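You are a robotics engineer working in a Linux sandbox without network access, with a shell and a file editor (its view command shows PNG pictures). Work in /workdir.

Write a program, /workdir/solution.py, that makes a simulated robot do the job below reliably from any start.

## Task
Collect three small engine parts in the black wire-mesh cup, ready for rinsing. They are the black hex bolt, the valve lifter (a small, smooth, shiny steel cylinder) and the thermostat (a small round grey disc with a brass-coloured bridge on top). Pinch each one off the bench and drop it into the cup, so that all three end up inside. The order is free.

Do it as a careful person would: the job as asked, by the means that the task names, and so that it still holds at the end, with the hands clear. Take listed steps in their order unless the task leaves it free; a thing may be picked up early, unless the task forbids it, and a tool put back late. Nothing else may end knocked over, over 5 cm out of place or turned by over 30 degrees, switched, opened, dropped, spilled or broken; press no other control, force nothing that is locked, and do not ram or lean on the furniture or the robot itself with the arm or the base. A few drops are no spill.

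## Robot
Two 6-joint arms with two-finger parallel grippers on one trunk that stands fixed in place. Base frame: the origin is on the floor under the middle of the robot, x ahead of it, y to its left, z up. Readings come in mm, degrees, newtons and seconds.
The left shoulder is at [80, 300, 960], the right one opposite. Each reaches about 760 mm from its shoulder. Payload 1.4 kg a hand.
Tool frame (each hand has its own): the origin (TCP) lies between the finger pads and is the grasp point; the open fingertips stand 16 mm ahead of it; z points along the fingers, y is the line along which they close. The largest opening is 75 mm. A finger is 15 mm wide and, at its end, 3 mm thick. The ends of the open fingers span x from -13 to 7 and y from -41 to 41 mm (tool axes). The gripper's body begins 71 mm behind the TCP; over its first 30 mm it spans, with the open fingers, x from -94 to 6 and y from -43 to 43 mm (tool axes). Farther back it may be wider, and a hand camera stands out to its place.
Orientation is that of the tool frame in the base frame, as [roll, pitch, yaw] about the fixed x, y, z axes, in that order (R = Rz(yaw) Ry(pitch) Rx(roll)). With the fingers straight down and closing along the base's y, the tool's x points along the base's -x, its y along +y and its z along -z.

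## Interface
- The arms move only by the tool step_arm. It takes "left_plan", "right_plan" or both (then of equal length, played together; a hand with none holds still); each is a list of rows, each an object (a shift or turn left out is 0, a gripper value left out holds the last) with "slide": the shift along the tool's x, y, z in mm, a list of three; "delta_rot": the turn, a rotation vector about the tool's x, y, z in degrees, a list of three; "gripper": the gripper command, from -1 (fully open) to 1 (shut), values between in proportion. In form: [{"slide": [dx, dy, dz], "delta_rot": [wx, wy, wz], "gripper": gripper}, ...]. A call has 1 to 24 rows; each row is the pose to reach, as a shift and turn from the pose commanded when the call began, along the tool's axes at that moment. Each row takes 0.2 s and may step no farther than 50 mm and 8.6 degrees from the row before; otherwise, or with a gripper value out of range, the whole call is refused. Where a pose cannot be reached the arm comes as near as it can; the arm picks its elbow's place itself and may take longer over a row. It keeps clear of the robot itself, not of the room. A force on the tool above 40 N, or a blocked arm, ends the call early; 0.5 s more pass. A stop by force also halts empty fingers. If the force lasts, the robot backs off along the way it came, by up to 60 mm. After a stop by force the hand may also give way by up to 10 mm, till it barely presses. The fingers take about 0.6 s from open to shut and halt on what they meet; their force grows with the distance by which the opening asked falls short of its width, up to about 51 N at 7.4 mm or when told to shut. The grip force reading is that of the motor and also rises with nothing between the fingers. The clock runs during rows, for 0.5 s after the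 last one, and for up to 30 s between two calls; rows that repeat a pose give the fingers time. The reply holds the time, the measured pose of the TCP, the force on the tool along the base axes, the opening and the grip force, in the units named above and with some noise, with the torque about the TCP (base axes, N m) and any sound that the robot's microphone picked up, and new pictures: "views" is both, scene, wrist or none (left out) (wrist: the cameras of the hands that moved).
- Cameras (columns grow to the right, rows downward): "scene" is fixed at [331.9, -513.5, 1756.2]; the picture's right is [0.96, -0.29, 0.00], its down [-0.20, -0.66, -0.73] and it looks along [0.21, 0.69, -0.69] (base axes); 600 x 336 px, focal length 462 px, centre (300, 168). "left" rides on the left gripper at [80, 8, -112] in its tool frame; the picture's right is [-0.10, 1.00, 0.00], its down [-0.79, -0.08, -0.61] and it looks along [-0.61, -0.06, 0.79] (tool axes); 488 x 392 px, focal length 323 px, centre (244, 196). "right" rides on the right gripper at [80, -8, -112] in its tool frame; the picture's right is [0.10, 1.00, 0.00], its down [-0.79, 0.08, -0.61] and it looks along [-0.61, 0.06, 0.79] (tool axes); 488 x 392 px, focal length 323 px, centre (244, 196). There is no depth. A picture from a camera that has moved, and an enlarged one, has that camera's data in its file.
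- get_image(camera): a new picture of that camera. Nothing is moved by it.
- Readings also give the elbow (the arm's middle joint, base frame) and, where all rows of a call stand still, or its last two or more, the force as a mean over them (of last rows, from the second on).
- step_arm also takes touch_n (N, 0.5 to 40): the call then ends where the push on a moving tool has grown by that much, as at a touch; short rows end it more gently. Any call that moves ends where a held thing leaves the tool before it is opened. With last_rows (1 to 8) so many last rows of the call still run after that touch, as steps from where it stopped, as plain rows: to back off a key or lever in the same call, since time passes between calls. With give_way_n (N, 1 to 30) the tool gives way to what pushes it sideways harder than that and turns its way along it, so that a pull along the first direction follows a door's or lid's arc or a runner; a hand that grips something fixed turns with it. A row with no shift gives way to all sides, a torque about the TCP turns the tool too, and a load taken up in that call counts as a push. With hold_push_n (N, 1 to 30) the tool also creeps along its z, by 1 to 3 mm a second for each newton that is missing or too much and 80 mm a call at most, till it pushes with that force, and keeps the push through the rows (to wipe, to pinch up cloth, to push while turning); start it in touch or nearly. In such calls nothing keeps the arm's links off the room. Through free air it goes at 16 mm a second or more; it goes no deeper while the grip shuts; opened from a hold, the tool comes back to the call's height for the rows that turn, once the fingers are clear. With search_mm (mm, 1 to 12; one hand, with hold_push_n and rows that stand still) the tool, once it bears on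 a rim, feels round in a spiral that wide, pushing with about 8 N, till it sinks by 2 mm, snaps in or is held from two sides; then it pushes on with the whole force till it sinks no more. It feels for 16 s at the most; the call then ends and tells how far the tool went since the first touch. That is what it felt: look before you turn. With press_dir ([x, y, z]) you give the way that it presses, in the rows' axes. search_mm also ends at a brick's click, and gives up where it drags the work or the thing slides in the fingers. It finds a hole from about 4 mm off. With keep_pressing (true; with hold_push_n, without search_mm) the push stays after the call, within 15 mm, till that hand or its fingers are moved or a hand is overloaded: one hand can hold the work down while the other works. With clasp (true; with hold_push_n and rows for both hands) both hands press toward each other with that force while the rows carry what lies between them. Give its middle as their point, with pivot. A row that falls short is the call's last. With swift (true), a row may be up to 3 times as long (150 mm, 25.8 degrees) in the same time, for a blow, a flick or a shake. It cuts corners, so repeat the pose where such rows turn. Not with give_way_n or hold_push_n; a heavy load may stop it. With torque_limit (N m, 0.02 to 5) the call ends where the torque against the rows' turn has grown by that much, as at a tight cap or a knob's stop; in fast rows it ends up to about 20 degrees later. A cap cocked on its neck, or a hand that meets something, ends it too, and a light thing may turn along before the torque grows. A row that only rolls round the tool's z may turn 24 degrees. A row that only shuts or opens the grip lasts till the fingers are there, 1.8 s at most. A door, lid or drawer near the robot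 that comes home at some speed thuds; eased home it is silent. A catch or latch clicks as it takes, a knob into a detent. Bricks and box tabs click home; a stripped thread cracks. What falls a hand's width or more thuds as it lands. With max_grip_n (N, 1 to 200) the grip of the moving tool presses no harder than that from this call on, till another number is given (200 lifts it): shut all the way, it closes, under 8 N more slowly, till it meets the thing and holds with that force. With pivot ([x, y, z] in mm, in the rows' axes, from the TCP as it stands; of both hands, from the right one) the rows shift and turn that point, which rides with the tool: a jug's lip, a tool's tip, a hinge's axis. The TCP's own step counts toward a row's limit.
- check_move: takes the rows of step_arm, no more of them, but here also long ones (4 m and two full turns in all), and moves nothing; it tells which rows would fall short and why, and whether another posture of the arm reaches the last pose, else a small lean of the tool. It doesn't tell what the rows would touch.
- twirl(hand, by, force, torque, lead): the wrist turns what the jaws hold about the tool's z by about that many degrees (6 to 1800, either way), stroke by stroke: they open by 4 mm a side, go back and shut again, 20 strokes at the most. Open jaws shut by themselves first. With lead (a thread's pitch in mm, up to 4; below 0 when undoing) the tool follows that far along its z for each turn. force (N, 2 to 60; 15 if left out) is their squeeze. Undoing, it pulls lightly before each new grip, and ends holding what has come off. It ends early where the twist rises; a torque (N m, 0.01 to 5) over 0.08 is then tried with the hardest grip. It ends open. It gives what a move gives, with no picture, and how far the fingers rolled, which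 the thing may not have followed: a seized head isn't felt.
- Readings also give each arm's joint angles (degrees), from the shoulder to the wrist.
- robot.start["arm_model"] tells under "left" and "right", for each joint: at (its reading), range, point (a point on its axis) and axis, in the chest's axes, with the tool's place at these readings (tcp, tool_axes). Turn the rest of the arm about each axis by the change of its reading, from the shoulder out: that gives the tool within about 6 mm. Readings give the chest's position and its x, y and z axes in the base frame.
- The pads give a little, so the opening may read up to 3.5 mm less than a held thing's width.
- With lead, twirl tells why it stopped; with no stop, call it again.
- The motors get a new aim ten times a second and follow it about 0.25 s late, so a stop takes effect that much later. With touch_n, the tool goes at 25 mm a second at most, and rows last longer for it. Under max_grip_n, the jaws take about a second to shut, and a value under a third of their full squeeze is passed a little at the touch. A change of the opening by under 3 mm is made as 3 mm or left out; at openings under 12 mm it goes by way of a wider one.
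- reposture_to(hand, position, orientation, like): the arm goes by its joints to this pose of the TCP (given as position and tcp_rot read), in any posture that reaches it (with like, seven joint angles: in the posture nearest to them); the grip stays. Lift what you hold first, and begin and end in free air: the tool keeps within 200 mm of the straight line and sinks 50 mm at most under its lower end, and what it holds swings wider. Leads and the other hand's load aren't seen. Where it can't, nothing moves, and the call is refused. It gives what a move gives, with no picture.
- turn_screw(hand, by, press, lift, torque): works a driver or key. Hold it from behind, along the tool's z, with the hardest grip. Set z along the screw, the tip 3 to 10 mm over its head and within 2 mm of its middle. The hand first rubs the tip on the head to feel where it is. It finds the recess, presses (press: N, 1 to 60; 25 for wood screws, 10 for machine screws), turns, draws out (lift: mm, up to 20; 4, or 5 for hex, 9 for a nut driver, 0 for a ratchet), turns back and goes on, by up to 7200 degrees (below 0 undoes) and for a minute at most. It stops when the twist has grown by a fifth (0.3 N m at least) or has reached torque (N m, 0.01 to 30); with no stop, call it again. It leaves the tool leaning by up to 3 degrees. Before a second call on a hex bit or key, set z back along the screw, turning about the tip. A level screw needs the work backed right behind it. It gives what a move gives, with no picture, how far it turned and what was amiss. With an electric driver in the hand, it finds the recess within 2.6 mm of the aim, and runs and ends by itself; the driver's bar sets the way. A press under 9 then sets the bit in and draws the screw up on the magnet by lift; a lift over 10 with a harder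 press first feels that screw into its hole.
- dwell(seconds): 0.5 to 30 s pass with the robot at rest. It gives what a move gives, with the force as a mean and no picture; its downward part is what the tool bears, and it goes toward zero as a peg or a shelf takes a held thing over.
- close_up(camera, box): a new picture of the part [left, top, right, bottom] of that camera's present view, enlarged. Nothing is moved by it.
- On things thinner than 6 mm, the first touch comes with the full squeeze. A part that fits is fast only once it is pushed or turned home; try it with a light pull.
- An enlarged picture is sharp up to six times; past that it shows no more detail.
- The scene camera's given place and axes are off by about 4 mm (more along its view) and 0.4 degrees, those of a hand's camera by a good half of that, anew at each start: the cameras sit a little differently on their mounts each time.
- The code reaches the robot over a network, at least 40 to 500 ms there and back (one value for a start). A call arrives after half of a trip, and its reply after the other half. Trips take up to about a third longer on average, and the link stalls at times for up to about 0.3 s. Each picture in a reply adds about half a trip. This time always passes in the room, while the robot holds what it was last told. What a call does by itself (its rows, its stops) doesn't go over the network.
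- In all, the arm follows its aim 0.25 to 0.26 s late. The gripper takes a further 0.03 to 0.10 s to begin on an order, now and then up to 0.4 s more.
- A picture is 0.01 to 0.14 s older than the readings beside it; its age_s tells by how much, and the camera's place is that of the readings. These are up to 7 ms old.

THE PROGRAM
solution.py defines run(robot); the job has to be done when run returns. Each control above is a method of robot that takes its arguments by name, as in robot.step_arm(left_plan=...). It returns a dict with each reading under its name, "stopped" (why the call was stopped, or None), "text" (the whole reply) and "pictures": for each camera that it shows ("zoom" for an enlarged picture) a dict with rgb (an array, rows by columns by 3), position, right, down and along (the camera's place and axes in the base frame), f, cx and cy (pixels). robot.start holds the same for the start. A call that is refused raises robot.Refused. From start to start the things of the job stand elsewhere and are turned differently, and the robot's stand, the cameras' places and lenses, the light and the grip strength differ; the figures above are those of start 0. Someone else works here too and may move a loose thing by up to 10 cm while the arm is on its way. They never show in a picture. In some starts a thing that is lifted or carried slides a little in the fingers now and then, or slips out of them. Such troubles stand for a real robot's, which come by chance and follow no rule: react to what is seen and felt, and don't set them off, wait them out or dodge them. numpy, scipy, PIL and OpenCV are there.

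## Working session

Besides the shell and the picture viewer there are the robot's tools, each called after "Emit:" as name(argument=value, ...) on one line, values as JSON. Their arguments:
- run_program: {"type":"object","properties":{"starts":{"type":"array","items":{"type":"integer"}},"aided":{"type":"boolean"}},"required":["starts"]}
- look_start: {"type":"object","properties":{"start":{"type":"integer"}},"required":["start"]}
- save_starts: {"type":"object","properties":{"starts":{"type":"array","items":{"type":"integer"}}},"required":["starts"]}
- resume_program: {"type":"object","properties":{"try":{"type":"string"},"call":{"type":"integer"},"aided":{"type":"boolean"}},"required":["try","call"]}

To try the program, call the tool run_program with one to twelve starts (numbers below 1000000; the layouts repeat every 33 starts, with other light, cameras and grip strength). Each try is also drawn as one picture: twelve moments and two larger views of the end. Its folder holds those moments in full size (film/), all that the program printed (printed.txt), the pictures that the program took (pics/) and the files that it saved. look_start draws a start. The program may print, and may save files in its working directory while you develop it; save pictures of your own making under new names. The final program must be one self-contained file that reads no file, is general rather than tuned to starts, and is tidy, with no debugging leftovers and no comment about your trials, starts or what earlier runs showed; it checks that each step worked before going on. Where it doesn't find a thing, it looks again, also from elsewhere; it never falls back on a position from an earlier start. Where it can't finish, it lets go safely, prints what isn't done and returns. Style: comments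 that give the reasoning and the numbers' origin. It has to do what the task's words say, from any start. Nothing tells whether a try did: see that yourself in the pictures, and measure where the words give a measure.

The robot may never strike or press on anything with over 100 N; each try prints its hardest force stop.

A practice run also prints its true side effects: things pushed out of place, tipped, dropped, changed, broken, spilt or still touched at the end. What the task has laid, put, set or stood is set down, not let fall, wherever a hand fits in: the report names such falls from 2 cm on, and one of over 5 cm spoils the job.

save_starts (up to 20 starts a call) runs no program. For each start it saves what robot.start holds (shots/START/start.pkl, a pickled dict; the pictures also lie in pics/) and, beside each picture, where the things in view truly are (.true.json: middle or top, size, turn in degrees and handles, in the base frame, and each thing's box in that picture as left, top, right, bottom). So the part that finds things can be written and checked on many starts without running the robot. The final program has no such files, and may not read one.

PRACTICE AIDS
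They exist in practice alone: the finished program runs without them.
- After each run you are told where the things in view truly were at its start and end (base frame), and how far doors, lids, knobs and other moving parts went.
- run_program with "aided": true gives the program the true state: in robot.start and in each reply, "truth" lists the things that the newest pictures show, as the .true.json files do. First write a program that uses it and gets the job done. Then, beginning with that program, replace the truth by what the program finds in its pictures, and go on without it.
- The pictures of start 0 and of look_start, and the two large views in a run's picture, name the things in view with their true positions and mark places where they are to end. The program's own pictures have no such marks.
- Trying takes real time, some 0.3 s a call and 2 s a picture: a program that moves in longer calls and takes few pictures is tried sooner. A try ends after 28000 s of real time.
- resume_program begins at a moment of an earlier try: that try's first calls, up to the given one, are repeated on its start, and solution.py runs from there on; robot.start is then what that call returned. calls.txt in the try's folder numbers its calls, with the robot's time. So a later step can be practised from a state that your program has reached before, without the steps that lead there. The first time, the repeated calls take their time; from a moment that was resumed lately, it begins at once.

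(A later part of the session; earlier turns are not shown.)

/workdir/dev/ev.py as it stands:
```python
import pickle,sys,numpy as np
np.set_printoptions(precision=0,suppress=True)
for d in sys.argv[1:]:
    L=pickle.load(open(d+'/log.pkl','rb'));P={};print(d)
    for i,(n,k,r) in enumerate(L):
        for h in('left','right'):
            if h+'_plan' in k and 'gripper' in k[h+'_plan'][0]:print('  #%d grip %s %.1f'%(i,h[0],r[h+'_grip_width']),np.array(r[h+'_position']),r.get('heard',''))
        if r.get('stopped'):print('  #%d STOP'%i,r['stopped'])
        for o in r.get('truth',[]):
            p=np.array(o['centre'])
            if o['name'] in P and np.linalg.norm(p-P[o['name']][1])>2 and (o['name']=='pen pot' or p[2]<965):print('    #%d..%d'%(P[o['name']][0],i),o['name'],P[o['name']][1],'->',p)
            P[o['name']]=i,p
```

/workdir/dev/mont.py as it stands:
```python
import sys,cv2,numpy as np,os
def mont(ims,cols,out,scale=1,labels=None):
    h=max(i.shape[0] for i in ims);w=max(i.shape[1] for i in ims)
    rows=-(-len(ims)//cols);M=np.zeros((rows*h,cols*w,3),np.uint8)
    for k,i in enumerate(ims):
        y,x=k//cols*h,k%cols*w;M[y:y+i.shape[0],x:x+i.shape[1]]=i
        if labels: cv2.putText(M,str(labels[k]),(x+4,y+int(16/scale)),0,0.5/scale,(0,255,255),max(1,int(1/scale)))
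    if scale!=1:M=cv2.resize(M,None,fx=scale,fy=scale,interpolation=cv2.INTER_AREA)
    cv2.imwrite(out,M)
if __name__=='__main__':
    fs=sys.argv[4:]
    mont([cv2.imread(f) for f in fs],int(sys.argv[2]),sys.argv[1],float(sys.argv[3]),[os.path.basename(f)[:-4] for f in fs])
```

```bash
cd /workdir && python3 dev/ev.py runs/012_*; grep -v drive runs/012_start100/trace.txt | cut -c1-200
```

```text
runs/012_start100
  #50 grip r 51.9 [ 582. -191.  925.] 
    #49..50 thermostat [ 581. -190.  915.] -> [ 582. -192.  915.]
  #57 grip r 74.9 [ 556.  117. 1044.] thud
    #56..57 pen pot [556. 115. 954.] -> [560. 130. 954.]
    #56..57 thermostat [ 558.  120. 1029.] -> [557. 121. 919.]
  #61 grip l 56.9 [ 116.  626. 1126.] 
  #71 grip l 20.3 [516. 195. 939.] 
    #70..71 gummed valve lifter [521. 194. 929.] -> [520. 192. 929.]
  #79 grip l 45.2 [ 555.  127. 1036.] 
    #78..79 pen pot [560. 130. 954.] -> [564. 132. 954.]
    #78..79 gummed valve lifter [ 562.  126. 1018.] -> [568. 148. 942.]
    #78..79 thermostat [557. 121. 919.] -> [560. 124. 919.]
  #88 grip l 10.5 [584. -37. 927.] 
    #88..89 hex bolt [593. -36. 915.] -> [572. -22. 955.]
  #96 grip l 35.9 [ 545.  131. 1037.] 
    #95..96 hex bolt [ 556.  128. 1030.] -> [564. 136. 948.]
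runs/012_start103
  #54 grip l 20.3 [577. 218. 929.] 
    #54..55 gummed valve lifter [573. 220. 918.] -> [557. 222. 962.]
  #62 grip l 45.2 [ 706.  112. 1036.] thud
    #61..62 pen pot [713. 114. 943.] -> [696. 116. 943.]
    #61..62 gummed valve lifter [ 702.  116. 1005.] -> [691. 107. 909.]
    #62..63 gummed valve lifter [691. 107. 909.] -> [689. 103. 909.]
  #75 grip r 52.6 [ 621. -154.  917.] 
    #75..76 thermostat [ 620. -153.  905.] -> [ 600. -158.  950.]
  #84 grip r 74.9 [ 695.  114. 1049.] 
    #83..84 pen pot [696. 116. 943.] -> [699. 118. 943.]
    #83..84 gummed valve lifter [689. 103. 909.] -> [693. 103. 908.]
    #83..84 thermostat [ 703.  119. 1024.] -> [702. 126. 909.]
  #88 grip l 74.9 [ 127.  638. 1136.] 
  #100 grip l 10.5 [602.  26. 927.] 
    #99..100 hex bolt [600.  35. 904.] -> [594.  33. 904.]
    #100..101 hex bolt [594.  33. 904.] -> [588.  55. 939.]
  #109 grip l 36.7 [ 685.  119. 1045.] 
    #108..109 hex bolt [ 706.  115. 1016.] -> [701. 106. 955.]
runs/012_start105
  #53 grip l 52.5 [586.  83. 922.] 
    #53..54 thermostat [588.  80. 911.] -> [572.  87. 956.]
  #61 grip l 74.4 [ 790.  240. 1021.] 
    #60..61 pen pot [791. 237. 949.] -> [794. 237. 949.]
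    #60..61 thermostat [ 800.  237. 1019.] -> [788. 243. 915.]
  #72 grip l 10.5 [620. 206. 918.] 
    #71..72 hex bolt [625. 197. 910.] -> [626. 195. 910.]
    #72..73 hex bolt [626. 195. 910.] -> [614. 211. 954.]
  #79 grip l 35.7 [ 784.  241. 1023.] 
    #78..79 hex bolt [ 797.  238. 1029.] -> [794. 233. 942.]
    #78..79 thermostat [788. 243. 915.] -> [794. 246. 915.]
  #83 grip l 74.7 [ 616.  215. 1036.] 
  #89 grip l 19.8 [518. 289. 932.] 
  #96 grip l 44.7 [ 789.  240. 1019.] 
    #95..96 gummed valve lifter [ 796.  237. 1010.] -> [783. 245. 949.]
runs/012_start107
  #50 grip r 52.5 [ 530. -140.  930.] 
    #49..50 thermostat [ 527. -142.  920.] -> [ 526. -140.  920.]
  #58 grip r 75.0 [ 727.   51. 1024.] 
    #57..58 pen pot [731.  50. 959.] -> [740.  57. 959.]
    #57..58 thermostat [ 733.   55. 1021.] -> [732.  59. 924.]
  #71 grip l 10.6 [469. 111. 936.] 
    #70..71 hex bolt [474. 117. 920.] -> [474. 120. 920.]
    #71..72 hex bolt [474. 120. 920.] -> [457. 116. 958.]
  #79 grip l 35.6 [ 717.   59. 1057.] 
    #78..79 hex bolt [ 735.   58. 1034.] -> [743.  66. 950.]
    #78..79 pen pot [740.  57. 959.] -> [738.  58. 959.]
    #78..79 thermostat [732.  59. 924.] -> [729.  54. 924.]
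  #83 grip l 74.6 [ 584.   64. 1062.] 
  #90 grip l 20.2 [537.  63. 951.] 
  #99 grip l 45.2 [ 719.   53. 1050.] 
runs/012_start112
  #51 grip r 10.5 [485. -41. 920.] 
    #50..51 hex bolt [490. -37. 913.] -> [488. -34. 913.]
    #51..52 hex bolt [488. -34. 913.] -> [478. -48. 954.]
  #59 grip r 35.7 [ 739.   40. 1026.] 
    #58..59 hex bolt [ 743.   51. 1026.] -> [748.  58. 913.]
    #58..59 pen pot [747.  51. 952.] -> [750.  55. 952.]
  #72 grip l 20.1 [610.   8. 943.] 
  #81 grip l 45.3 [ 746.   54. 1032.] 
    #80..81 hex bolt [748.  58. 913.] -> [742.  57. 913.]
    #80..81 pen pot [750.  55. 952.] -> [743.  58. 952.]
    #80..81 gummed valve lifter [ 754.   54. 1011.] -> [731.  80. 931.]
  #85 grip r 74.7 [ 121. -614. 1130.] 
  #94 grip r 51.3 [ 591. -169.  921.] 
    #94..95 thermostat [ 590. -165.  913.] -> [ 572. -170.  960.]
  #103 grip r 75.0 [ 740.   50. 1037.] 
    #102..103 gummed valve lifter [731.  80. 931.] -> [731.  77. 931.]
    #102..103 thermostat [ 744.   58. 1029.] -> [748.  52. 933.]
runs/012_start115
  #50 grip r 51.4 [ 572. -146.  918.] 
    #50..51 thermostat [ 563. -147.  909.] -> [ 547. -152.  957.]
  #60 grip r 75.0 [ 682.   66. 1033.] thud
    #59..60 pen pot [682.  63. 947.] -> [693.  70. 947.]
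    #59..60 thermostat [ 686.   64. 1012.] -> [699.  75. 913.]
  #72 grip l 20.2 [470. -16. 930.] 
  #81 grip l 45.4 [ 673.   59. 1026.] 
    #80..81 pen pot [693.  70. 947.] -> [692.  68. 947.]
    #80..81 gummed valve lifter [ 677.   60. 1010.] -> [693.  51. 913.]
    #80..81 thermostat [699.  75. 913.] -> [695.  83. 919.]
  #93 grip r 10.7 [620. -36. 919.] 
    #92..93 hex bolt [620. -38. 908.] -> [622. -40. 908.]
    #93..94 hex bolt [622. -40. 908.] -> [603. -56. 948.]
  #100 grip r 35.7 [ 679.   63. 1037.] 
    #99..100 hex bolt [ 688.   64. 1026.] -> [691.  73. 942.]
  0.0 #0 RECOVER
  4.7 #3 RECOVER
  9.3 #6 SURVEY
 17.4 #18 look 1 scene  seen [] lvl 900.0 err [0. 0. 0. 0. 0. 0.]
 17.4 #18   seek cup FOUND [551.9 109.  947. ] 0 0.78@551,108/0 0.34@707,-160/0 0.28@706,-411/0 cpu 1
 17.4 #18   seek head no   0.44@453,275/0 0.35@476,124/0 0.34@404,226/0 cpu 5
 17.4 #18   seek pump FOUND [727.5 -88.7 946.2] 0 0.77@727,-88/0 0.29@594,159/0 0.27@518,80/0 cpu 11
 17.4 #18   seek gear no   0.30@547,102/0 0.16@421,214/0 0.16@395,271/0 cpu 12
 17.4 #18   seek thermostat FOUND [ 579.8 -193.2  922.5] 0 0.76@579,-193/0 0.29@544,104/0 0.28@730,-58/0 cpu 14
 17.4 #18   seek bolt FOUND [593.  -36.7 911.9] 93.5 0.84@593,-36/93 0.46@788,-61/93 0.46@678,-49/93 cpu 19
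 17.4 #18   seek lifter FOUND [519.9 192.  929.8] 0 0.77@519,191/0 0.42@663,-72/0 0.40@798,-93/0 cpu 19
 45.5 #24 look 2 left cup 0.85 ther 0.80 bolt 0.72 lift 0.84 seen ['cup', 'ther', 'bolt', 'lift'] lvl 907.4 err [-0.2  0.2  0.1  0.6  0.2  1.9  1.3 -0.5 -0.4]
 45.5 #24   seek head FOUND [ 733.9  318.3 1002.4] 0 0.69@733,318/0 0.38@543,95/0 0.24@474,104/0 cpu 23
 45.5 #24   seek gear FOUND [564.7 275.3 920.2] 0 0.67@564,275/0 0.24@689,56/0 0.22@559,94/0 cpu 24
 54.6 #30 look 3 left cup 0.85 pump 0.62 ther 0.85 bolt 0.76 seen ['cup', 'pump', 'ther', 'bolt'] lvl 907.5 err [-0.2  0.3  0.1  0.6  0.   2.1  1.4 -0.4 -0.4]
 68.9 #38 look 4 right cup 0.71 pump 0.61 ther 0.66 bolt 0.88 lift 0.76 gear 0.67 seen ['cup', 'pump', 'ther', 'bolt', 'lift', 'gear'] lvl 908.3 err [-0.   0.1  0.1  0.7  0.5  1.   0.1  0.1 -0.2]
 73.4 #44 look 5 right cup 0.78 pump 0.79 bolt 0.79 lift 0.83 head 0.80 gear 0.66 seen ['cup', 'pump', 'bolt', 'lift', 'head', 'gear'] lvl 905.9 err [ 0.   0.3  0.1  1.2  0.9  1.4  1.5 -0.6  0.3]
 73.4 #44 PICK right thermostat 0
 73.4 #44   grip 75.0 -> 74.9 [ 292.8  -68.3 1122.6] 
 81.0 #46 look 6 right pump 0.55 ther 0.69 bolt 0.83 seen ['pump', 'ther', 'bolt'] lvl 906.0 err [-0.1  0.4  0.1  1.   1.1  1.2  2.6 -0.6  0.5]
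 81.0 #46   confirmed thermostat [ 579.8 -188.5  924.3]
 83.3 #48 look 7 right pump 0.66 ther 0.66 bolt 1.00 seen ['pump', 'ther', 'bolt'] lvl 906.1 err [ 0.   0.4  0.1  1.   0.9  1.4  2.  -0.5  0.5]
 83.3 #48   confirmed thermostat [ 579.6 -188.7  924.7]
 87.0 #50   grip 0 -> 51.9 [ 579.1 -189.2  920.5] 
 89.2 #51 DROP
 89.2 #51 INSPECT
 91.9 #53 look 8 right cup 0.75 pump 0.58 bolt 0.71 lift 0.63 gear 0.50 seen ['cup', 'pump', 'bolt', 'lift', 'gear'] lvl 905.0 err [ 0.1  0.9  0.   0.7  1.   1.6  0.9 -1.3  0.5]
 91.9 #53   confirmed cup [553.3 117.9 954.5]
 96.8 #56 look 9 right cup 0.82 lift 0.51 head 0.34 gear 0.66 seen ['cup', 'lift', 'gear'] lvl 903.5 err [ 0.3  1.2  0.   0.4  0.8  2.  -0.3 -1.   0.9]
 98.9 #57   grip 75.0 -> 74.9 [ 552.   121.5 1030.5] thud
101.1 #58 INSPECT
103.2 #60 look 10 right cup 0.71 bolt 0.85 lift 0.62 head 0.64 gear 0.49 seen ['cup', 'bolt', 'lift', 'head', 'gear'] lvl 904.0 err [ 0.2  1.   0.2  0.5  0.8  1.8  0.1 -1.1  0.7]
103.2 #60   confirmed cup [552.2 119.5 953.9]
103.2 #60   seek thermostat no   0.48@551,119/0 0.38@541,114/52 0.29@460,97/52 cpu 39
103.2 #60 PICK left lifter 0
117.0 #61   grip 57 -> 56.9 [ 119.8  624.4 1120.6] 
132.3 #66 look 11 left cup 0.75 pump 0.38 bolt 0.40 lift 0.80 gear 0.67 seen ['cup', 'pump', 'lift', 'gear'] lvl 901.7 err [-0.1  0.   0.2  1.8 -0.2  1.9  6.9 -1.  -0.1]
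132.3 #66   confirmed lifter [516.  194.5 928.4]
134.6 #68 look 12 left cup 0.71 pump 0.32 bolt 0.40 lift 0.69 gear 0.65 seen ['cup', 'lift', 'gear'] lvl 901.1 err [-0.2  0.1  0.3  1.4  0.1  2.   5.3 -0.8  0.2]
134.6 #68   confirmed lifter [515.7 194.  927.4]
139.8 #71   grip 0 -> 20.3 [515.4 194.4 934.5] 
141.8 #72 DROP
141.8 #72 INSPECT
144.9 #74 look 13 left cup 0.57 pump 0.50 bolt 0.83 head 1.00 gear 0.71 seen ['cup', 'pump', 'bolt', 'head', 'gear'] lvl 902.6 err [-0.1  0.4 -0.1  1.5  0.1  2.6  3.9 -1.3 -0.3]
144.9 #74   confirmed cup [557.1 124.1 951.4]
150.4 #77 look 14 left cup 0.80 pump 0.57 bolt 0.89 head 0.66 seen ['cup', 'pump', 'bolt', 'head'] lvl 900.9 err [-0.2  0.6  0.3  1.1  0.2  2.1  3.9 -1.4  0.3]
153.8 #79   grip 45 -> 45.2 [ 556.1  127.7 1024.7] 
155.5 #80 INSPECT
157.7 #82 look 15 left cup 0.74 pump 0.67 bolt 0.81 head 0.88 gear 0.68 seen ['cup', 'pump', 'bolt', 'head', 'gear'] lvl 900.6 err [-0.1  0.7  0.2  1.2 -0.   2.4  4.3 -1.   0.3]
157.7 #82   confirmed cup [556.7 125.5 949.6]
157.7 #82   seek lifter no   0.47@596,103/90 0.44@586,158/180 0.41@692,55/90 cpu 47
157.7 #82 PICK left bolt 0
157.7 #82   grip 48 -> 45.2 [ 443.4  136.7 1073.6] 
165.8 #84 look 16 left pump 0.66 bolt 0.79 seen ['pump', 'bolt'] lvl 899.7 err [ 0.1  0.7  0.3  1.  -0.3  2.7  4.4 -0.7  0.3]
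165.8 #84   confirmed bolt [590.4 -34.6 907.1]
168.1 #86 look 17 left pump 0.65 bolt 0.86 seen ['pump', 'bolt'] lvl 899.5 err [ 0.1  0.8  0.3  1.  -0.4  2.7  4.2 -0.7  0.2]
168.1 #86   confirmed bolt [590.  -34.9 907.3]
172.2 #88   grip 0 -> 10.5 [584.9 -32.8 914.6] 
174.5 #89 DROP
174.5 #89 INSPECT
178.2 #91 look 18 left cup 0.57 pump 0.64 head 0.93 gear 0.71 seen ['cup', 'pump', 'head', 'gear'] lvl 901.1 err [ 0.   0.5  0.2  1.3 -0.2  2.7  4.4 -1.1  0. ]
178.2 #91   confirmed cup [557.9 126.7 949.8]
184.8 #94 look 19 left cup 0.92 pump 0.49 seen ['cup', 'pump'] lvl 899.6 err [-0.1  0.8  0.2  1.   0.1  2.3  3.3 -0.9  0.6]
188.1 #96   grip 36 -> 35.9 [ 548.5  131.5 1024.7] 
190.0 #97 INSPECT
193.4 #99 look 20 left cup 0.41 pump 0.73 head 0.91 gear 0.66 seen ['pump', 'head', 'gear'] lvl 900.3 err [ 0.   0.6  0.3  1.  -0.2  2.6  4.1 -0.6  0.4]
193.4 #99   seek cup no   0.51@560,132/0 0.38@577,125/0 0.29@545,132/0 cpu 50
193.4 #99 SETBACK in confirm the cup is not where it was
193.4 #99 SETBACK in inspect the cup is not where it was
193.4 #99 SETBACK in drop the cup is not where it was
193.4 #99 RECOVER
193.4 #99 RECOVER
193.4 #99 SURVEY
201.0 #111 look 21 scene pump 0.74 gear 0.78 seen ['pump', 'gear'] lvl 900.6 err [-1.7  0.9 -4.   0.2 -0.  -0.2]
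201.0 #111   seek cup no   0.66@556,130/0 0.31@457,238/0 0.28@518,84/0 cpu 51
210.8 #117 look 22 left pump 0.62 head 1.00 gear 0.67 seen ['pump', 'head', 'gear'] lvl 900.0 err [ 0.   0.7  0.3  0.9 -0.3  2.6  4.2 -0.2  0.3]
210.8 #117   seek cup FOUND [559.9 133.  949.2] 0 0.80@559,132/0 0.33@588,285/0 0.26@571,292/0 cpu 51
210.8 #117 INSPECT
215.3 #123 look 23 left pump 0.64 head 0.82 gear 0.69 cup 0.68 seen ['pump', 'head', 'gear', 'cup'] lvl 900.2 err [ 0.   0.6  0.3  1.  -0.4  2.6  4.6 -0.2 -0. ]
215.3 #123   confirmed cup [560.5 133.7 949.6]
223.6 #135 look 24 scene pump 0.75 gear 0.75 cup 0.63 seen ['pump', 'gear', 'cup'] lvl 900.2 err [-1.7  0.6 -3.8  0.2 -0.  -0.2]
223.6 #135   seek thermostat no   0.38@523,123/52 0.38@579,139/146 0.37@545,121/146 cpu 58
223.6 #135   seek bolt no   0.52@470,204/0 0.46@670,-49/93 0.45@555,137/93 cpu 60
223.6 #135   seek lifter no   0.39@661,-65/0 0.39@659,-69/180 0.35@550,107/90 cpu 63
223.6 #135 end cpu 63 MB 415
```

View /workdir/runs/012_start107/film.png

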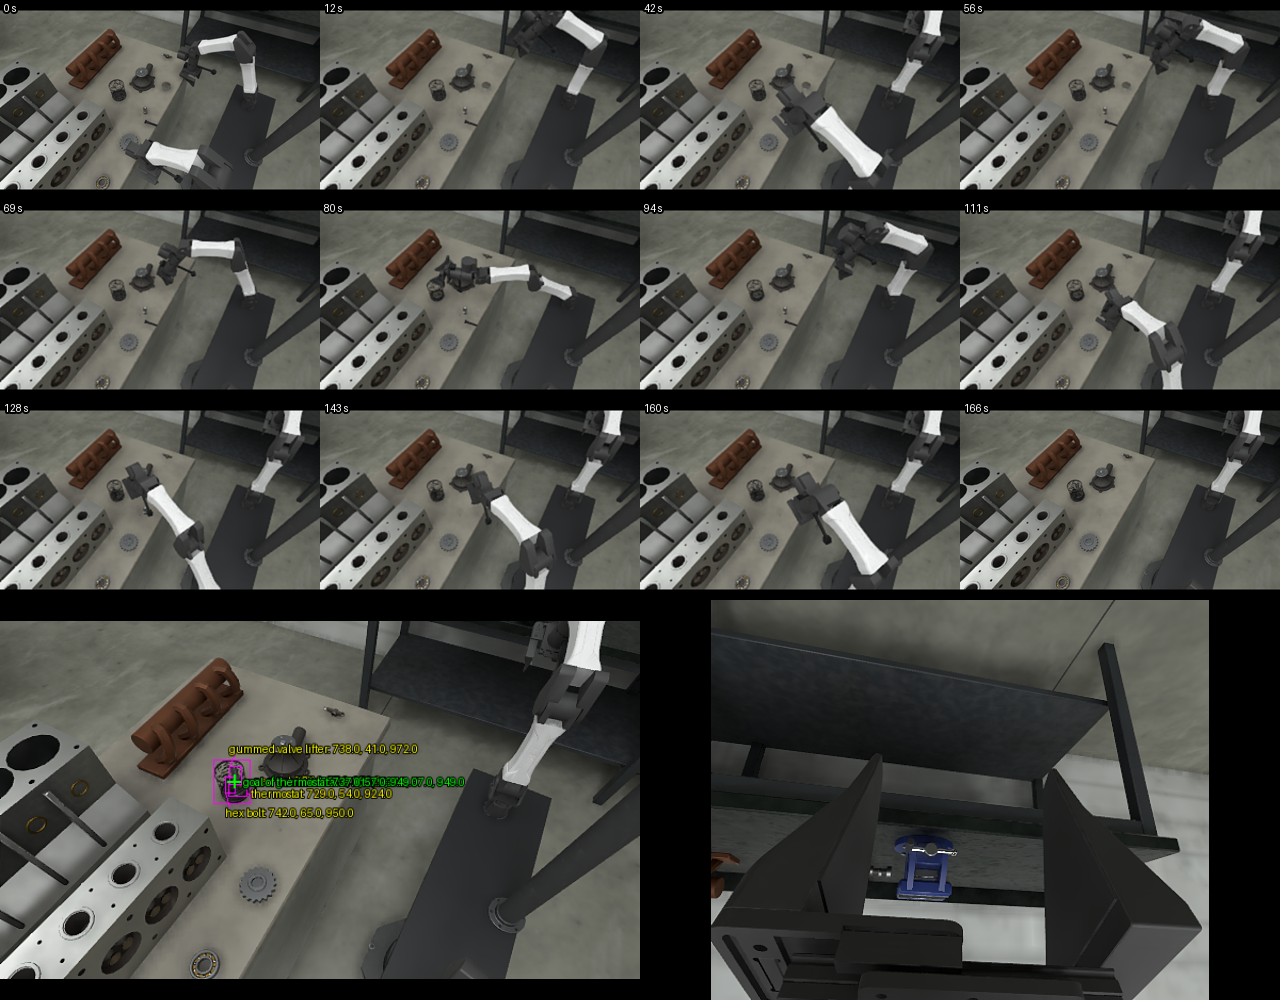

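View /workdir/runs/012_start100/v20_left.jpg

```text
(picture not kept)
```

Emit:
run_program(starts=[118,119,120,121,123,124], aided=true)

```text
start 118: the program ran to its end; ended at 241 s after 136 calls; force stops 0; side effects: none; picture: runs/013_start118/film.png
truly, at the start (base frame, mm): hex bolt middle [621.0, 156.0, 915.0], turned 13.0 degrees; pen pot middle [778.0, 194.0, 955.0], turned 91.0 degrees; gummed valve lifter middle [543.0, 126.0, 930.0], turned 38.0 degrees; thermostat middle [618.0, -178.0, 916.0], turned -142.0 degrees; timing gear middle [552.0, 316.0, 918.0], turned -91.0 degrees; ball bearing middle [543.0, 524.0, 914.0], turned -89.0 degrees; twin-cam head middle [733.0, 533.0, 1001.0], turned -90.0 degrees
truly, at the end (base frame, mm): hex bolt middle [796.0, 184.0, 944.0], turned -13.0 degrees; pen pot middle [787.0, 193.0, 955.0], turned 90.0 degrees; gummed valve lifter middle [778.0, 199.0, 959.0], turned 60.0 degrees; thermostat middle [797.0, 194.0, 979.0], turned -96.0 degrees
Done: the three parts were dropped into the cup, and none lies around it.

start 119: the program ran to its end; ended at 205 s after 110 calls; force stops 0; side effects: none; picture: runs/013_start119/film.png
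truly, at the start (base frame, mm): hex bolt middle [522.0, -106.0, 910.0], turned 109.0 degrees; pen pot middle [609.0, 62.0, 949.0], turned 87.0 degrees; gummed valve lifter middle [512.0, 94.0, 924.0], turned -105.0 degrees; thermostat middle [526.0, -335.0, 910.0], turned 40.0 degrees; rocker arm middle [646.0, -465.0, 910.0], turned -7.0 degrees; water pump middle [705.0, -227.0, 946.0], turned -98.0 degrees
truly, at the end (base frame, mm): hex bolt middle [612.0, 65.0, 949.0], turned 161.0 degrees; pen pot middle [615.0, 68.0, 949.0], turned 86.0 degrees; gummed valve lifter middle [631.0, 73.0, 937.0], turned -104.0 degrees; thermostat middle [607.0, 73.0, 915.0], turned 30.0 degrees
Done: the three parts were dropped into the cup, and none lies around it.

start 120: the program ran to its end; ended at 183 s after 118 calls; force stops 0; side effects: none; picture: runs/013_start120/film.png
truly, at the start (base frame, mm): hex bolt middle [529.0, 29.0, 919.0], turned -81.0 degrees; pen pot middle [769.0, 149.0, 958.0], turned 120.0 degrees; gummed valve lifter middle [624.0, 220.0, 933.0], turned 42.0 degrees; thermostat middle [528.0, -148.0, 920.0], turned 2.0 degrees; timing gear middle [567.0, 300.0, 921.0], turned -93.0 degrees; rocker arm middle [673.0, -340.0, 920.0], turned 0.0 degrees; water pump middle [702.0, -96.0, 956.0], turned -90.0 degrees; twin-cam head middle [757.0, 508.0, 1004.0], turned -93.0 degrees
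truly, at the end (base frame, mm): hex bolt middle [783.0, 140.0, 968.0], turned -118.0 degrees; pen pot middle [766.0, 159.0, 958.0], turned 121.0 degrees; gummed valve lifter middle [750.0, 155.0, 944.0], turned 15.0 degrees; thermostat middle [771.0, 164.0, 924.0], turned 64.0 degrees
Done: the three parts were dropped into the cup, and none lies around it.

start 121: the program ran to its end; ended at 188 s after 109 calls; force stops 0; side effects: none; picture: runs/013_start121/film.png
truly, at the start (base frame, mm): hex bolt middle [570.0, 123.0, 914.0], turned 143.0 degrees; pen pot middle [767.0, 134.0, 953.0], turned -80.0 degrees; gummed valve lifter middle [478.0, 155.0, 928.0], turned 129.0 degrees; thermostat middle [483.0, -45.0, 914.0], turned 173.0 degrees; timing gear middle [538.0, 265.0, 916.0], turned -95.0 degrees; ball bearing middle [543.0, 472.0, 913.0], turned -93.0 degrees; twin-cam head middle [733.0, 469.0, 999.0], turned -94.0 degrees; water pump middle [705.0, -74.0, 950.0], turned -92.0 degrees; oil filter middle [544.0, 686.0, 954.0], turned -88.0 degrees
truly, at the end (base frame, mm): hex bolt middle [778.0, 132.0, 935.0], turned -178.0 degrees; pen pot middle [778.0, 134.0, 953.0], turned -79.0 degrees; gummed valve lifter middle [772.0, 128.0, 950.0], turned 41.0 degrees; thermostat middle [777.0, 144.0, 918.0], turned -156.0 degrees
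Done: the three parts were dropped into the cup, and none lies around it.

start 123: the program ran to its end; ended at 205 s after 109 calls; force stops 0; side effects: none; picture: runs/013_start123/film.png
truly, at the start (base frame, mm): hex bolt middle [540.0, -38.0, 905.0], turned 104.0 degrees; pen pot middle [650.0, 121.0, 944.0], turned 110.0 degrees; gummed valve lifter middle [525.0, 83.0, 919.0], turned -67.0 degrees; thermostat middle [531.0, -265.0, 905.0], turned -66.0 degrees; timing gear middle [550.0, 243.0, 907.0], turned -94.0 degrees; ball bearing middle [554.0, 451.0, 903.0], turned -93.0 degrees; rocker arm middle [633.0, -399.0, 905.0], turned -1.0 degrees; water pump middle [666.0, -155.0, 941.0], turned -91.0 degrees; twin-cam head middle [744.0, 448.0, 990.0], turned -94.0 degrees
truly, at the end (base frame, mm): hex bolt middle [660.0, 134.0, 941.0], turned 162.0 degrees; pen pot middle [660.0, 129.0, 944.0], turned 110.0 degrees; gummed valve lifter middle [650.0, 142.0, 910.0], turned -55.0 degrees; thermostat middle [669.0, 113.0, 916.0], turned 54.0 degrees
Done: the three parts were dropped into the cup, and none lies around it.

start 124: the program ran to its end; ended at 171 s after 117 calls; force stops 0; side effects: none; picture: runs/013_start124/film.png
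truly, at the start (base frame, mm): hex bolt middle [498.0, 114.0, 909.0], turned -125.0 degrees; pen pot middle [812.0, 233.0, 948.0], turned -89.0 degrees; gummed valve lifter middle [510.0, 247.0, 923.0], turned -4.0 degrees; thermostat middle [589.0, 105.0, 909.0], turned 86.0 degrees; timing gear middle [524.0, 389.0, 911.0], turned -88.0 degrees; ball bearing middle [506.0, 596.0, 907.0], turned -87.0 degrees; twin-cam head middle [696.0, 613.0, 994.0], turned -88.0 degrees
truly, at the end (base frame, mm): hex bolt middle [817.0, 223.0, 935.0], turned 173.0 degrees; pen pot middle [818.0, 230.0, 948.0], turned -96.0 degrees; gummed valve lifter middle [821.0, 230.0, 948.0], turned -36.0 degrees; thermostat middle [819.0, 240.0, 913.0], turned -144.0 degrees; oil filter middle [484.0, 808.0, 949.0], turned -82.0 degrees; ball bearing middle [506.0, 596.0, 907.0], turned -87.0 degrees
Done: the three parts were dropped into the cup, and none lies around it.
```

```bash
cd /workdir && python3 dev/ev.py runs/013_* | grep -v "grip . [3-7][0-9]\.[0-9] \[ *[0-9]*\. *-*[0-9]*\. *1[01]" ; for d in runs/013_* runs/012_*; do echo $d $(grep -A2 INSPECT $d/trace.txt | grep -o "cup 0\.[0-9]*" | cut -c5- | tr '\n' ' ') ; grep " look" $d/trace.txt | grep -o "cup 0\.[0-9]*" | cut -c5- | tr '\n' ' '; echo; done
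```

```text
runs/013_start118
  #52 grip l 10.7 [621. 159. 922.] 
    #52..53 hex bolt [620. 157. 916.] -> [600. 157. 956.]
    #58..59 hex bolt [ 775.  197. 1024.] -> [795. 189. 944.]
    #58..59 pen pot [778. 194. 955.] -> [785. 193. 955.]
  #69 grip l 19.8 [544. 126. 937.] 
    #77..78 hex bolt [795. 189. 944.] -> [796. 184. 944.]
    #77..78 gummed valve lifter [ 782.  196. 1014.] -> [777. 199. 960.]
  #90 grip r 52.0 [ 617. -177.  932.] 
    #90..91 thermostat [ 618. -176.  916.] -> [ 597. -182.  961.]
    #91..92 thermostat [ 597. -182.  961.] -> [575.  -1. 954.]
    #92..93 thermostat [575.  -1. 954.] -> [575.  -1. 923.]
    #93..94 thermostat [575.  -1. 923.] -> [577.   0. 916.]
  #95 grip r 75.0 [573.   4. 933.] 
  #113 grip l 51.4 [580.   1. 927.] 
    #112..113 thermostat [577.   0. 916.] -> [578.   3. 916.]
    #113..114 thermostat [578.   3. 916.] -> [557.  13. 959.]
runs/013_start119
  #50 grip r 52.8 [ 524. -329.  914.] 
    #49..50 thermostat [ 526. -335.  910.] -> [ 526. -331.  910.]
    #50..51 thermostat [ 526. -331.  910.] -> [ 512. -330.  959.]
    #56..57 pen pot [609.  62. 949.] -> [613.  69. 949.]
    #56..57 thermostat [ 611.   70. 1024.] -> [607.  67. 914.]
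  #69 grip l 19.7 [514.  92. 938.] 
    #75..76 pen pot [613.  69. 949.] -> [615.  68. 949.]
    #75..76 gummed valve lifter [ 611.   66. 1019.] -> [631.  73. 937.]
    #75..76 thermostat [607.  67. 914.] -> [607.  73. 914.]
  #88 grip l 10.6 [ 516. -109.  925.] 
    #87..88 hex bolt [ 522. -106.  910.] -> [ 517. -109.  910.]
    #88..89 hex bolt [ 517. -109.  910.] -> [508. -84. 949.]
    #94..95 hex bolt [ 612.   68. 1020.] -> [612.  65. 949.]
runs/013_start120
  #54 grip l 52.8 [ 527. -139.  927.] 
    #54..55 thermostat [ 529. -148.  920.] -> [ 507. -129.  958.]
    #60..61 pen pot [769. 149. 958.] -> [784. 150. 958.]
    #60..61 thermostat [ 773.  148. 1023.] -> [780. 150. 924.]
  #70 grip l 10.8 [526.  38. 926.] 
    #70..71 hex bolt [529.  29. 919.] -> [522.  44. 963.]
    #78..79 pen pot [784. 150. 959.] -> [788. 148. 958.]
    #78..79 thermostat [780. 150. 924.] -> [784. 149. 924.]
  #89 grip l 20.2 [622. 222. 938.] 
    #96..97 pen pot [788. 148. 958.] -> [767. 160. 958.]
    #96..97 thermostat [784. 149. 924.] -> [763. 161. 924.]
    #102..103 gummed valve lifter [ 776.  152. 1018.] -> [750. 155. 944.]
    #102..103 thermostat [763. 161. 924.] -> [771. 164. 924.]
runs/013_start121
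  #52 grip l 51.6 [482. -47. 927.] 
    #52..53 thermostat [483. -44. 915.] -> [470. -34. 957.]
    #59..60 pen pot [767. 134. 953.] -> [781. 136. 953.]
    #59..60 thermostat [ 774.  138. 1019.] -> [787. 142. 918.]
  #69 grip l 10.8 [568. 122. 923.] 
    #69..70 hex bolt [569. 122. 914.] -> [556. 129. 957.]
    #76..77 hex bolt [ 772.  137. 1020.] -> [779. 132. 935.]
    #76..77 pen pot [781. 136. 953.] -> [779. 134. 953.]
    #76..77 thermostat [787. 142. 918.] -> [776. 144. 919.]
  #87 grip l 19.7 [479. 155. 935.] 
    #86..87 gummed valve lifter [478. 155. 928.] -> [479. 157. 928.]
    #93..94 gummed valve lifter [ 773.  136. 1018.] -> [772. 128. 950.]
runs/013_start123
  #50 grip r 52.6 [ 533. -268.  909.] 
    #50..51 thermostat [ 531. -267.  905.] -> [ 516. -268.  951.]
    #56..57 pen pot [650. 121. 944.] -> [660. 127. 944.]
    #56..57 thermostat [ 657.  125. 1006.] -> [658. 120. 909.]
  #70 grip l 20.2 [528.  89. 922.] 
    #76..77 pen pot [660. 127. 944.] -> [658. 130. 944.]
    #76..77 gummed valve lifter [ 655.  128. 1013.] -> [648. 143. 909.]
    #76..77 thermostat [658. 120. 909.] -> [667. 113. 916.]
  #87 grip l 10.7 [539. -27. 911.] 
    #87..88 hex bolt [541. -38. 905.] -> [532. -19. 948.]
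    #93..94 hex bolt [ 655.  129. 1017.] -> [660. 134. 941.]
    #93..94 pen pot [658. 130. 944.] -> [660. 129. 944.]
    #93..94 gummed valve lifter [648. 143. 909.] -> [650. 142. 910.]
runs/013_start124
  #53 grip l 52.9 [589. 102. 920.] 
    #53..54 thermostat [589. 105. 909.] -> [572. 111. 955.]
    #61..62 pen pot [812. 233. 948.] -> [831. 231. 948.]
    #61..62 thermostat [ 813.  240. 1009.] -> [836. 236. 913.]
  #71 grip l 10.8 [499. 110. 918.] 
    #71..72 hex bolt [498. 113. 909.] -> [484. 102. 954.]
    #77..78 pen pot [831. 231. 948.] -> [819. 228. 948.]
    #77..78 thermostat [836. 236. 913.] -> [823. 233. 913.]
    #83..84 hex bolt [ 816.  234. 1023.] -> [817. 223. 935.]
    #83..84 pen pot [819. 228. 948.] -> [818. 230. 948.]
    #83..84 thermostat [823. 233. 913.] -> [819. 239. 913.]
  #94 grip l 20.0 [511. 245. 929.] 
    #101..102 gummed valve lifter [ 817.  232. 1012.] -> [821. 230. 948.]
runs/013_start118 0.81 0.82 0.86 0.81 0.79 0.84 0.80
0.75 0.75 0.76 0.80 0.97 0.81 0.79 0.82 0.86 0.83 0.81 0.84 0.86 0.70 0.79 0.84 0.55 0.80 0.81 
runs/013_start119 0.82 0.77 0.78 0.75 0.75 0.74
0.75 0.73 0.85 0.78 0.82 0.82 0.77 0.63 0.58 0.78 0.86 0.75 0.75 0.91 0.74 0.76 
runs/013_start120 0.75 0.76 0.75 0.63 0.71 0.75 0.76
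0.83 0.84 0.82 0.75 0.89 0.76 0.75 0.50 0.63 0.64 0.84 0.71 0.46 0.75 0.69 0.76 0.60 
runs/013_start121 0.79 0.75 0.78 0.73 0.76 0.66
0.84 0.87 0.74 0.79 0.87 0.75 0.78 0.59 0.73 0.82 0.81 0.76 0.49 0.66 0.67 
runs/013_start123 0.75 0.70 0.76 0.74 0.67 0.77
0.84 0.75 0.83 0.75 0.85 0.70 0.53 0.55 0.76 0.65 0.74 0.67 0.88 0.77 0.76 
runs/013_start124 0.89 0.50 0.49 0.76 0.75 0.83 0.77
0.89 0.89 0.82 0.75 0.89 0.55 0.50 0.49 0.33 0.76 0.57 0.75 0.76 0.93 0.83 0.85 0.77 0.67 
runs/012_start100 0.75 0.71 0.57 0.74 0.57 0.41 0.68
0.85 0.85 0.71 0.78 0.75 0.82 0.71 0.75 0.71 0.57 0.80 0.74 0.57 0.92 0.41 0.68 0.63 
runs/012_start103 0.83 0.77 0.75 0.76 0.74 0.71
0.78 0.85 0.77 0.98 0.83 0.71 0.77 0.38 0.75 0.71 0.76 0.74 0.65 0.71 0.71 
runs/012_start105 0.83 0.76 0.78 0.76 0.83 0.76
0.72 0.95 0.85 0.83 0.62 0.76 0.56 0.78 0.91 0.76 0.81 0.83 0.89 0.76 0.80 
runs/012_start107 0.80 0.71 0.81 0.82 0.75 0.70
0.73 0.81 0.87 0.55 0.80 0.74 0.71 0.77 0.83 0.81 0.70 0.82 0.60 0.75 0.49 0.70 0.76 
runs/012_start112 0.73 0.74 0.82 0.80 0.70 0.76
0.83 0.81 0.89 0.73 0.58 0.74 0.93 0.66 0.82 0.55 0.80 0.70 0.57 0.76 0.63 
runs/012_start115 0.73 0.55 0.76 0.77 0.74 0.72
0.89 0.84 0.93 0.84 0.73 0.56 0.55 0.39 0.76 0.58 0.77 0.78 0.68 0.74 0.60 0.72 0.73 
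```

```bash
cd /workdir && awk '/PICK left lifter/{f=1} f' runs/013_start120/trace.txt | cut -c1-220; python3 - <<'E'
import pickle,numpy as np
L=pickle.load(open('runs/013_start120/log.pkl','rb'))
for i in range(92,104):
    n,k,r=L[i]; print(i,n,r.get('left_position'),r.get('left_wrist_force'),[(o['name'][:6],np.round(o['centre'])) for o in r.get('truth',[]) if o['name'][:3] in('pen','gum')])
E
```

```text
135.7 #82 PICK left lifter 0
140.8 #83   grip 57 -> 56.5 [ 599.   150.8 1038.9] 
142.2 #84     drive l 1 to [575. 220. 995.] L42 off [-0.9  0.   1.7] dq [ 0.1 -0.5  0.4 -0.2 -0.2 -0. ] w 56.5
142.2 #85 look 16 left cup 0.64 head 0.93 gear 0.57 lift 0.70 seen ['cup', 'head', 'gear', 'lift'] lvl 908.1 err [-0.3  0.2 -0.1 -1.6  1.9  0.9 -2.4 -1.5  0.1]
142.2 #85   confirmed lifter [625.  223.3 931.7]
144.1 #86     drive l 1 to [602. 221. 966.] L42 off [-0.8  0.6 -0.4] dq [-0.   0.  -0.1  0.4  0.3 -0.3] w 56.5
144.1 #87 look 17 left cup 0.84 head 0.88 gear 0.80 lift 0.71 seen ['cup', 'head', 'gear', 'lift'] lvl 907.2 err [-0.3  0.2  0.  -1.6  1.8  1.  -2.6 -1.6  0.4]
144.1 #87   confirmed lifter [624.8 222.5 930.6]
145.7 #88     drive l 1 to [625. 222. 939.] L42 off [ 0.3 -0.5  1.2] dq [-0.   0.1 -0.5  0.4 -0.2  0.1] w 56.5
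147.1 #89   grip 0 -> 20.2 [625.5 222.9 940.5] 
148.8 #90     drive l 2 to [601. 221. 988.] L44 off [-1.2 -0.2 -6.1] dq [ 0.1  0.8 -0.6  1.  -0.4 -0. ] w 20.2
148.8 #90 DROP
148.8 #90 INSPECT
150.3 #91     drive l 1 to [ 617.  305. 1037.] L50 off [-1.6  1.6 -2.6] dq [ 0.   0.2 -0.1  0.6  0.4  0.1] w 20.2
150.3 #92 look 18 left cup 0.71 head 0.97 seen ['cup', 'head'] lvl 907.9 err [-0.3  0.1 -0.  -1.5  1.9  1.1 -2.4 -1.8  0.3]
150.3 #92   confirmed cup [779.2 154.8 956.1]
153.6 #93     drive l 2 to [ 767.  157. 1078.] L83 off [-2.1 -1.  -8. ] dq [-0.1  0.5 -0.8  2.3 -0.2 -0. ] w 20.2
154.6 #94     drive l 1 to [ 767.  157. 1078.] L83 off [ 0.  -0.8 -5.5] dq [-0.1  0.1  0.7 -0.2  0.  -0. ] w 20.2
156.3 #95     drive l 1 to [ 774.  156. 1023.] L78 off [ 1.5 -1.   1.6] dq [-0.1  0.6 -1.  -0.   0.1 -0.2] w 20.2
156.3 #96 look 19 left cup 0.46 seen [] lvl 907.9 err [-0.3  0.1 -0.  -1.5  1.9  1.1 -2.4 -1.8  0.3]
156.3 #96 INSPECT
159.3 #97     drive l 2 to [ 618.  306. 1038.] L50 off [ 0.2 -0.3 -1.4] dq [-0.1 -0.1  0.5 -0.5  0.1 -0. ] w 20.2
159.3 #98 look 20 left cup 0.75 head 0.95 seen ['cup', 'head'] lvl 907.6 err [-0.3  0.1  0.  -1.5  1.8  0.8 -2.3 -1.6  0.1]
159.3 #98   confirmed cup [777.7 154.6 955.1]
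162.7 #99     drive l 2 to [ 766.  157. 1077.] L83 off [-1.  -0.2  1.4] dq [-0.  -0.  -0.5  0.8 -0.   0. ] w 20.2
164.4 #100     drive l 1 to [ 773.  156. 1022.] L78 off [-0.8 -0.3  1.1] dq [-0.  -0.6  1.2 -0.8 -0.   0. ] w 20.2
164.4 #101 look 21 left cup 0.69 seen ['cup'] lvl 907.3 err [-0.5  0.5 -0.2 -1.8  2.3  0.4 -3.4 -1.4  0.6]
165.7 #102     drive l 1 to [ 775.  159. 1024.] L78 off [-0.8 -1.6 -2.3] dq [-0.1 -0.   0.3  0.1 -0.2 -0.2] w 20.2
167.3 #103   grip 45 -> 45.2 [ 772.3  156.  1020.1] 
169.2 #104     drive l 1 to [ 766.  157. 1076.] L82 off [ 0.5  1.3 12.4] dq [ 0.1 -0.3 -0.8 -0.5  0.   0.1] w 45.2
169.2 #104 INSPECT
171.3 #105     drive l 1 to [ 597.  154. 1037.] L50 off [3.4 1.3 5.9] dq [ 0.2 -0.3  0.  -1.1 -0.1  0.3] w 45.2
171.3 #106 look 22 left cup 0.76 head 0.85 pump 0.70 seen ['cup', 'head', 'pump'] lvl 908.0 err [-0.3  0.2 -0.1 -1.6  1.9  0.8 -2.9 -1.6  0.1]
171.3 #106   confirmed cup [777.1 156.5 956.1]
171.3 #106   seek lifter no   0.48@964,187/90 0.45@723,-73/90 0.44@803,100/180 cpu 51
177.8 #107     drive l 1 to [ 376.  215. 1125.] L29 off [ 0.7  0.9 -0.3] dq [ 0.1 -0.9  1.3 -1.3  0.1  0.1] w 45.2
182.1 #108     drive l 1 to [ 114.  623. 1125.] L29 off [-1.   0.8 -1.5] dq [ 0.2  0.3 -0.1  0.1  0.2 -0.5] w 45.2
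182.1 #118 look 23 scene cup 0.60 head 0.79 pump 0.64 gear 0.69 seen ['cup', 'head', 'pump', 'gear'] lvl 908.0 err [ 2.4  0.3 -4.   0.1 -0.1  0.4]
182.1 #118   seek thermostat no   0.33@854,284/0 0.32@738,296/146 0.31@876,272/146 cpu 58
182.1 #118   seek bolt no   0.62@795,134/0 0.51@1007,41/93 0.47@809,122/93 cpu 60
182.1 #118   seek lifter no   0.45@740,293/90 0.45@814,95/90 0.41@783,161/90 cpu 63
182.1 #118 end cpu 63 MB 403
92 get_image None None [('pen po', array([788., 148., 958.])), ('gummed', array([ 616.,  303., 1029.]))]
93 step_arm [764.2, 156.1, 1065.4] [-15.4, 3.3, -3.5] [('pen po', array([788., 148., 958.])), ('gummed', array([ 767.,  153., 1065.]))]
94 step_arm [766.9, 156.5, 1067.7] [-8.4, 1.6, -3.0] [('pen po', array([788., 148., 958.])), ('gummed', array([ 770.,  153., 1067.]))]
95 step_arm [774.7, 154.6, 1018.9] [-9.9, 1.9, -2.3] [('pen po', array([788., 148., 958.])), ('gummed', array([ 778.,  152., 1018.]))]
96 get_image None None [('pen po', array([788., 148., 958.])), ('gummed', array([ 778.,  152., 1018.]))]
97 step_arm [614.9, 304.0, 1033.8] [8.5, -0.3, 1.7] [('pen po', array([767., 160., 958.])), ('gummed', array([ 618.,  302., 1030.]))]
98 get_image None None [('pen po', array([767., 160., 958.])), ('gummed', array([ 618.,  302., 1030.]))]
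99 step_arm [764.3, 157.4, 1073.5] [3.9, -1.6, 0.9] [('pen po', array([767., 160., 958.])), ('gummed', array([ 768.,  154., 1073.]))]
100 step_arm [771.0, 155.5, 1018.4] [-1.0, 0.7, 0.2] [('pen po', array([767., 160., 958.])), ('gummed', array([ 774.,  153., 1018.]))]
101 get_image None None [('pen po', array([767., 160., 958.])), ('gummed', array([ 774.,  153., 1018.]))]
102 step_arm [773.3, 158.5, 1019.0] [-14.7, 2.1, -3.3] [('pen po', array([767., 160., 958.])), ('gummed', array([ 776.,  152., 1018.]))]
103 step_arm [771.9, 157.9, 1017.0] [-1.6, 0.5, -0.2] [('pen po', array([766., 159., 958.])), ('gummed', array([750., 155., 944.]))]
```

```bash
cd /workdir && cat dev/lib.py dev/log.py dev/ed.py; ls dev; du -sh runs; df -h . | tail -1
```

```text
import sys,glob,pickle,time
sys.path.insert(0,'/workdir/dev')
from mont import mont
for f in sorted(glob.glob('/workdir/src/*.py')):exec(compile(open(f).read(),f,'exec'))
np.set_printoptions(precision=1,suppress=True,linewidth=190)
NAME={'hex bolt':'bolt','gummed valve lifter':'lifter','thermostat':'thermostat','pen pot':'cup','timing gear':'gear','water pump':'pump','twin-cam head':'head'}
def true_pose(o):
    k=NAME[o['name']];R=euler('z',o['yaw']);t=np.array(o['centre'][:2]+[o['foot_top_z'][0]])
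    t=t+R@{'bolt':[0,0,7.5],'lifter':[0,0,24],'thermostat':[0,0,18.5],'cup':[0,0,49],'gear':[0,0,12],'pump':[-29,3,45],'head':[180,-10,95]}[k]
    if k=='bolt':R=R@euler('y',93.5)
    return k,R,t
def overlay(v,items,k=1):
    im=cv2.resize((255*(v.rgb[...,::-1]/255)**.65).astype(np.uint8),None,fx=k,fy=k,interpolation=cv2.INTER_CUBIC);U=[]
    for n,R,t in items:
        i,w=KINDS[n].shape.visible(R.T@(v.eye-t));U.append((v.project(KINDS[n].shape.samples[i,:3]@R.T+t)+.5)*k-.5)
        for u,o in zip(np.clip(U[-1],-9999,9999),w):cv2.circle(im,(round(u[0]),round(u[1])),1,(0,255,0) if o==1 else (0,160,255),-1)
    return im,U
def crop(im,U,size=300,pad=15):
    m=(U.min(0)+U.max(0))/2;h=int((U.max(0)-U.min(0)).max()+2*pad)
    return cv2.resize(cv2.getRectSubPix(im,(h,h),m.tolist()),(size,size),interpolation=cv2.INTER_AREA)
def mosaic9(L):
    Z=[r['pictures']['zoom'] for n,k,r in L if n=='close_up'][:9]
    return View({**Z[0],'rgb':np.vstack([np.hstack([z['rgb'] for z in Z[j:j+3]]) for j in (0,3,6)])})
def true_thing(n,R,t):return Thing(n,KINDS[n].rests[0],t,R)
def load_views():
    for s,c,pic,cl,P in pickle.load(open('/workdir/dev/views.pkl','rb')):
        v=View(pic);v.clear=cl.astype(np.float32)
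        yield s,c,v,{n:true_thing(n,R@euler('z',{'pump':10,'gear':3}.get(n,0)),t+(R@[1.9,2.1,0] if n=='pump' else 0)) for n,R,t in P}
import json,types
def layout(i):
    T={}
    for f in glob.glob('/workdir/shots/%d/pics/*.true.json'%i):
        for o in json.load(open(f))['things']:
            if o['name'] in NAME:
                n,R,t=true_pose(o);T[n]=true_thing(n,R@euler('z',10*(n=='pump')),t)
    return T,T['bolt'].place[2]-7.5
SHOULDER=BASES
def log_views(d):
    """views of a log in look order, uncorrected, with the truth"""
    L=pickle.load(open(d+'/log.pkl','rb'));out=[];T={}
    for i,(n,k,r) in enumerate(L):
        if n!='get_image':continue
        Z=[];j=i+1;tr=list(r.get('truth',[]))
        while j<len(L) and L[j][0]=='close_up':Z.append(L[j][2]['pictures']['zoom']);tr+=L[j][2].get('truth',[]);j+=1
        w=r['pictures'][k['camera']];t=int(len(Z)**.5)
        if Z:
            h,wd=np.array(w['rgb'].shape[:2])//t
            P=[z['rgb']*(w['rgb'][a//t*h:a//t*h+h,a%t*wd:a%t*wd+wd].mean((0,1))+1)/(z['rgb'].mean((0,1))+1) for a,z in enumerate(Z)]
            w={**Z[0],'rgb':np.vstack([np.hstack(P[a:a+t]) for a in range(0,t*t,t)])}
        out.append((k['camera'],w,{o['name']:o for o in tr},i))
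    return out
def lean_of(axes): return np.degrees(np.arccos(np.clip(-axes[2, 2], -1, 1)))
import pickle
class Log:
    def __init__(s,robot):
        s.robot=robot; s.log=[('start',{},robot.start)]; s.last=robot.start; s.Refused=robot.Refused; s.start=robot.start
    def __getattr__(s,n):
        def f(**k):
            r=getattr(s.robot,n)(**k); s.log.append((n,k,r))
            if 'left_position' in r: s.last=r
            return r
        return f
    def save(s): pickle.dump(s.log,open('log.pkl','wb'))
def sub(f,a,b,n=1):
    import glob
    f=glob.glob('/workdir/src/%s*'%f)[0] if not '/' in f else f
    s=open(f).read(); assert a in s,(f,a); open(f,'w').write(s.replace(a,b) if n==0 else s.replace(a,b,n))
def between(f,a,b,new):
    import glob
    f=glob.glob('/workdir/src/%s*'%f)[0];s=open(f).read();i=s.index(a);j=s.index(b,i+1) if b else len(s);open(f,'w').write(s[:i]+new+s[j:])
a.png
b.png
base.py
build.sh
e1.py
e2.py
e3.py
e4.py
e5.py
ed.py
err.pkl
ev.py
fitlib.py
fr.py
hook.py
kin0.py
lib.py
lif.pkl
log.py
mont.py
ov.py
ov0.png
ov12.png
ov18.png
ov6.png
search_g.pkl
search_h.pkl
search_s.pkl
src_v1
t1.py
t10.py
t11.py
t12.py
t13.py
t14.py
t15.py
t16.py
t17.py
t18.py
t19.py
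t2.py
t20.py
t21.out
t21.py
t22.py
t23.py
t3.py
t4.py
t5.py
t6.py
t7.py
t8.py
t9.py
top.py
views.pkl
2.3G	runs
/dev/vda        252G  3.8G   78G   5% /
```

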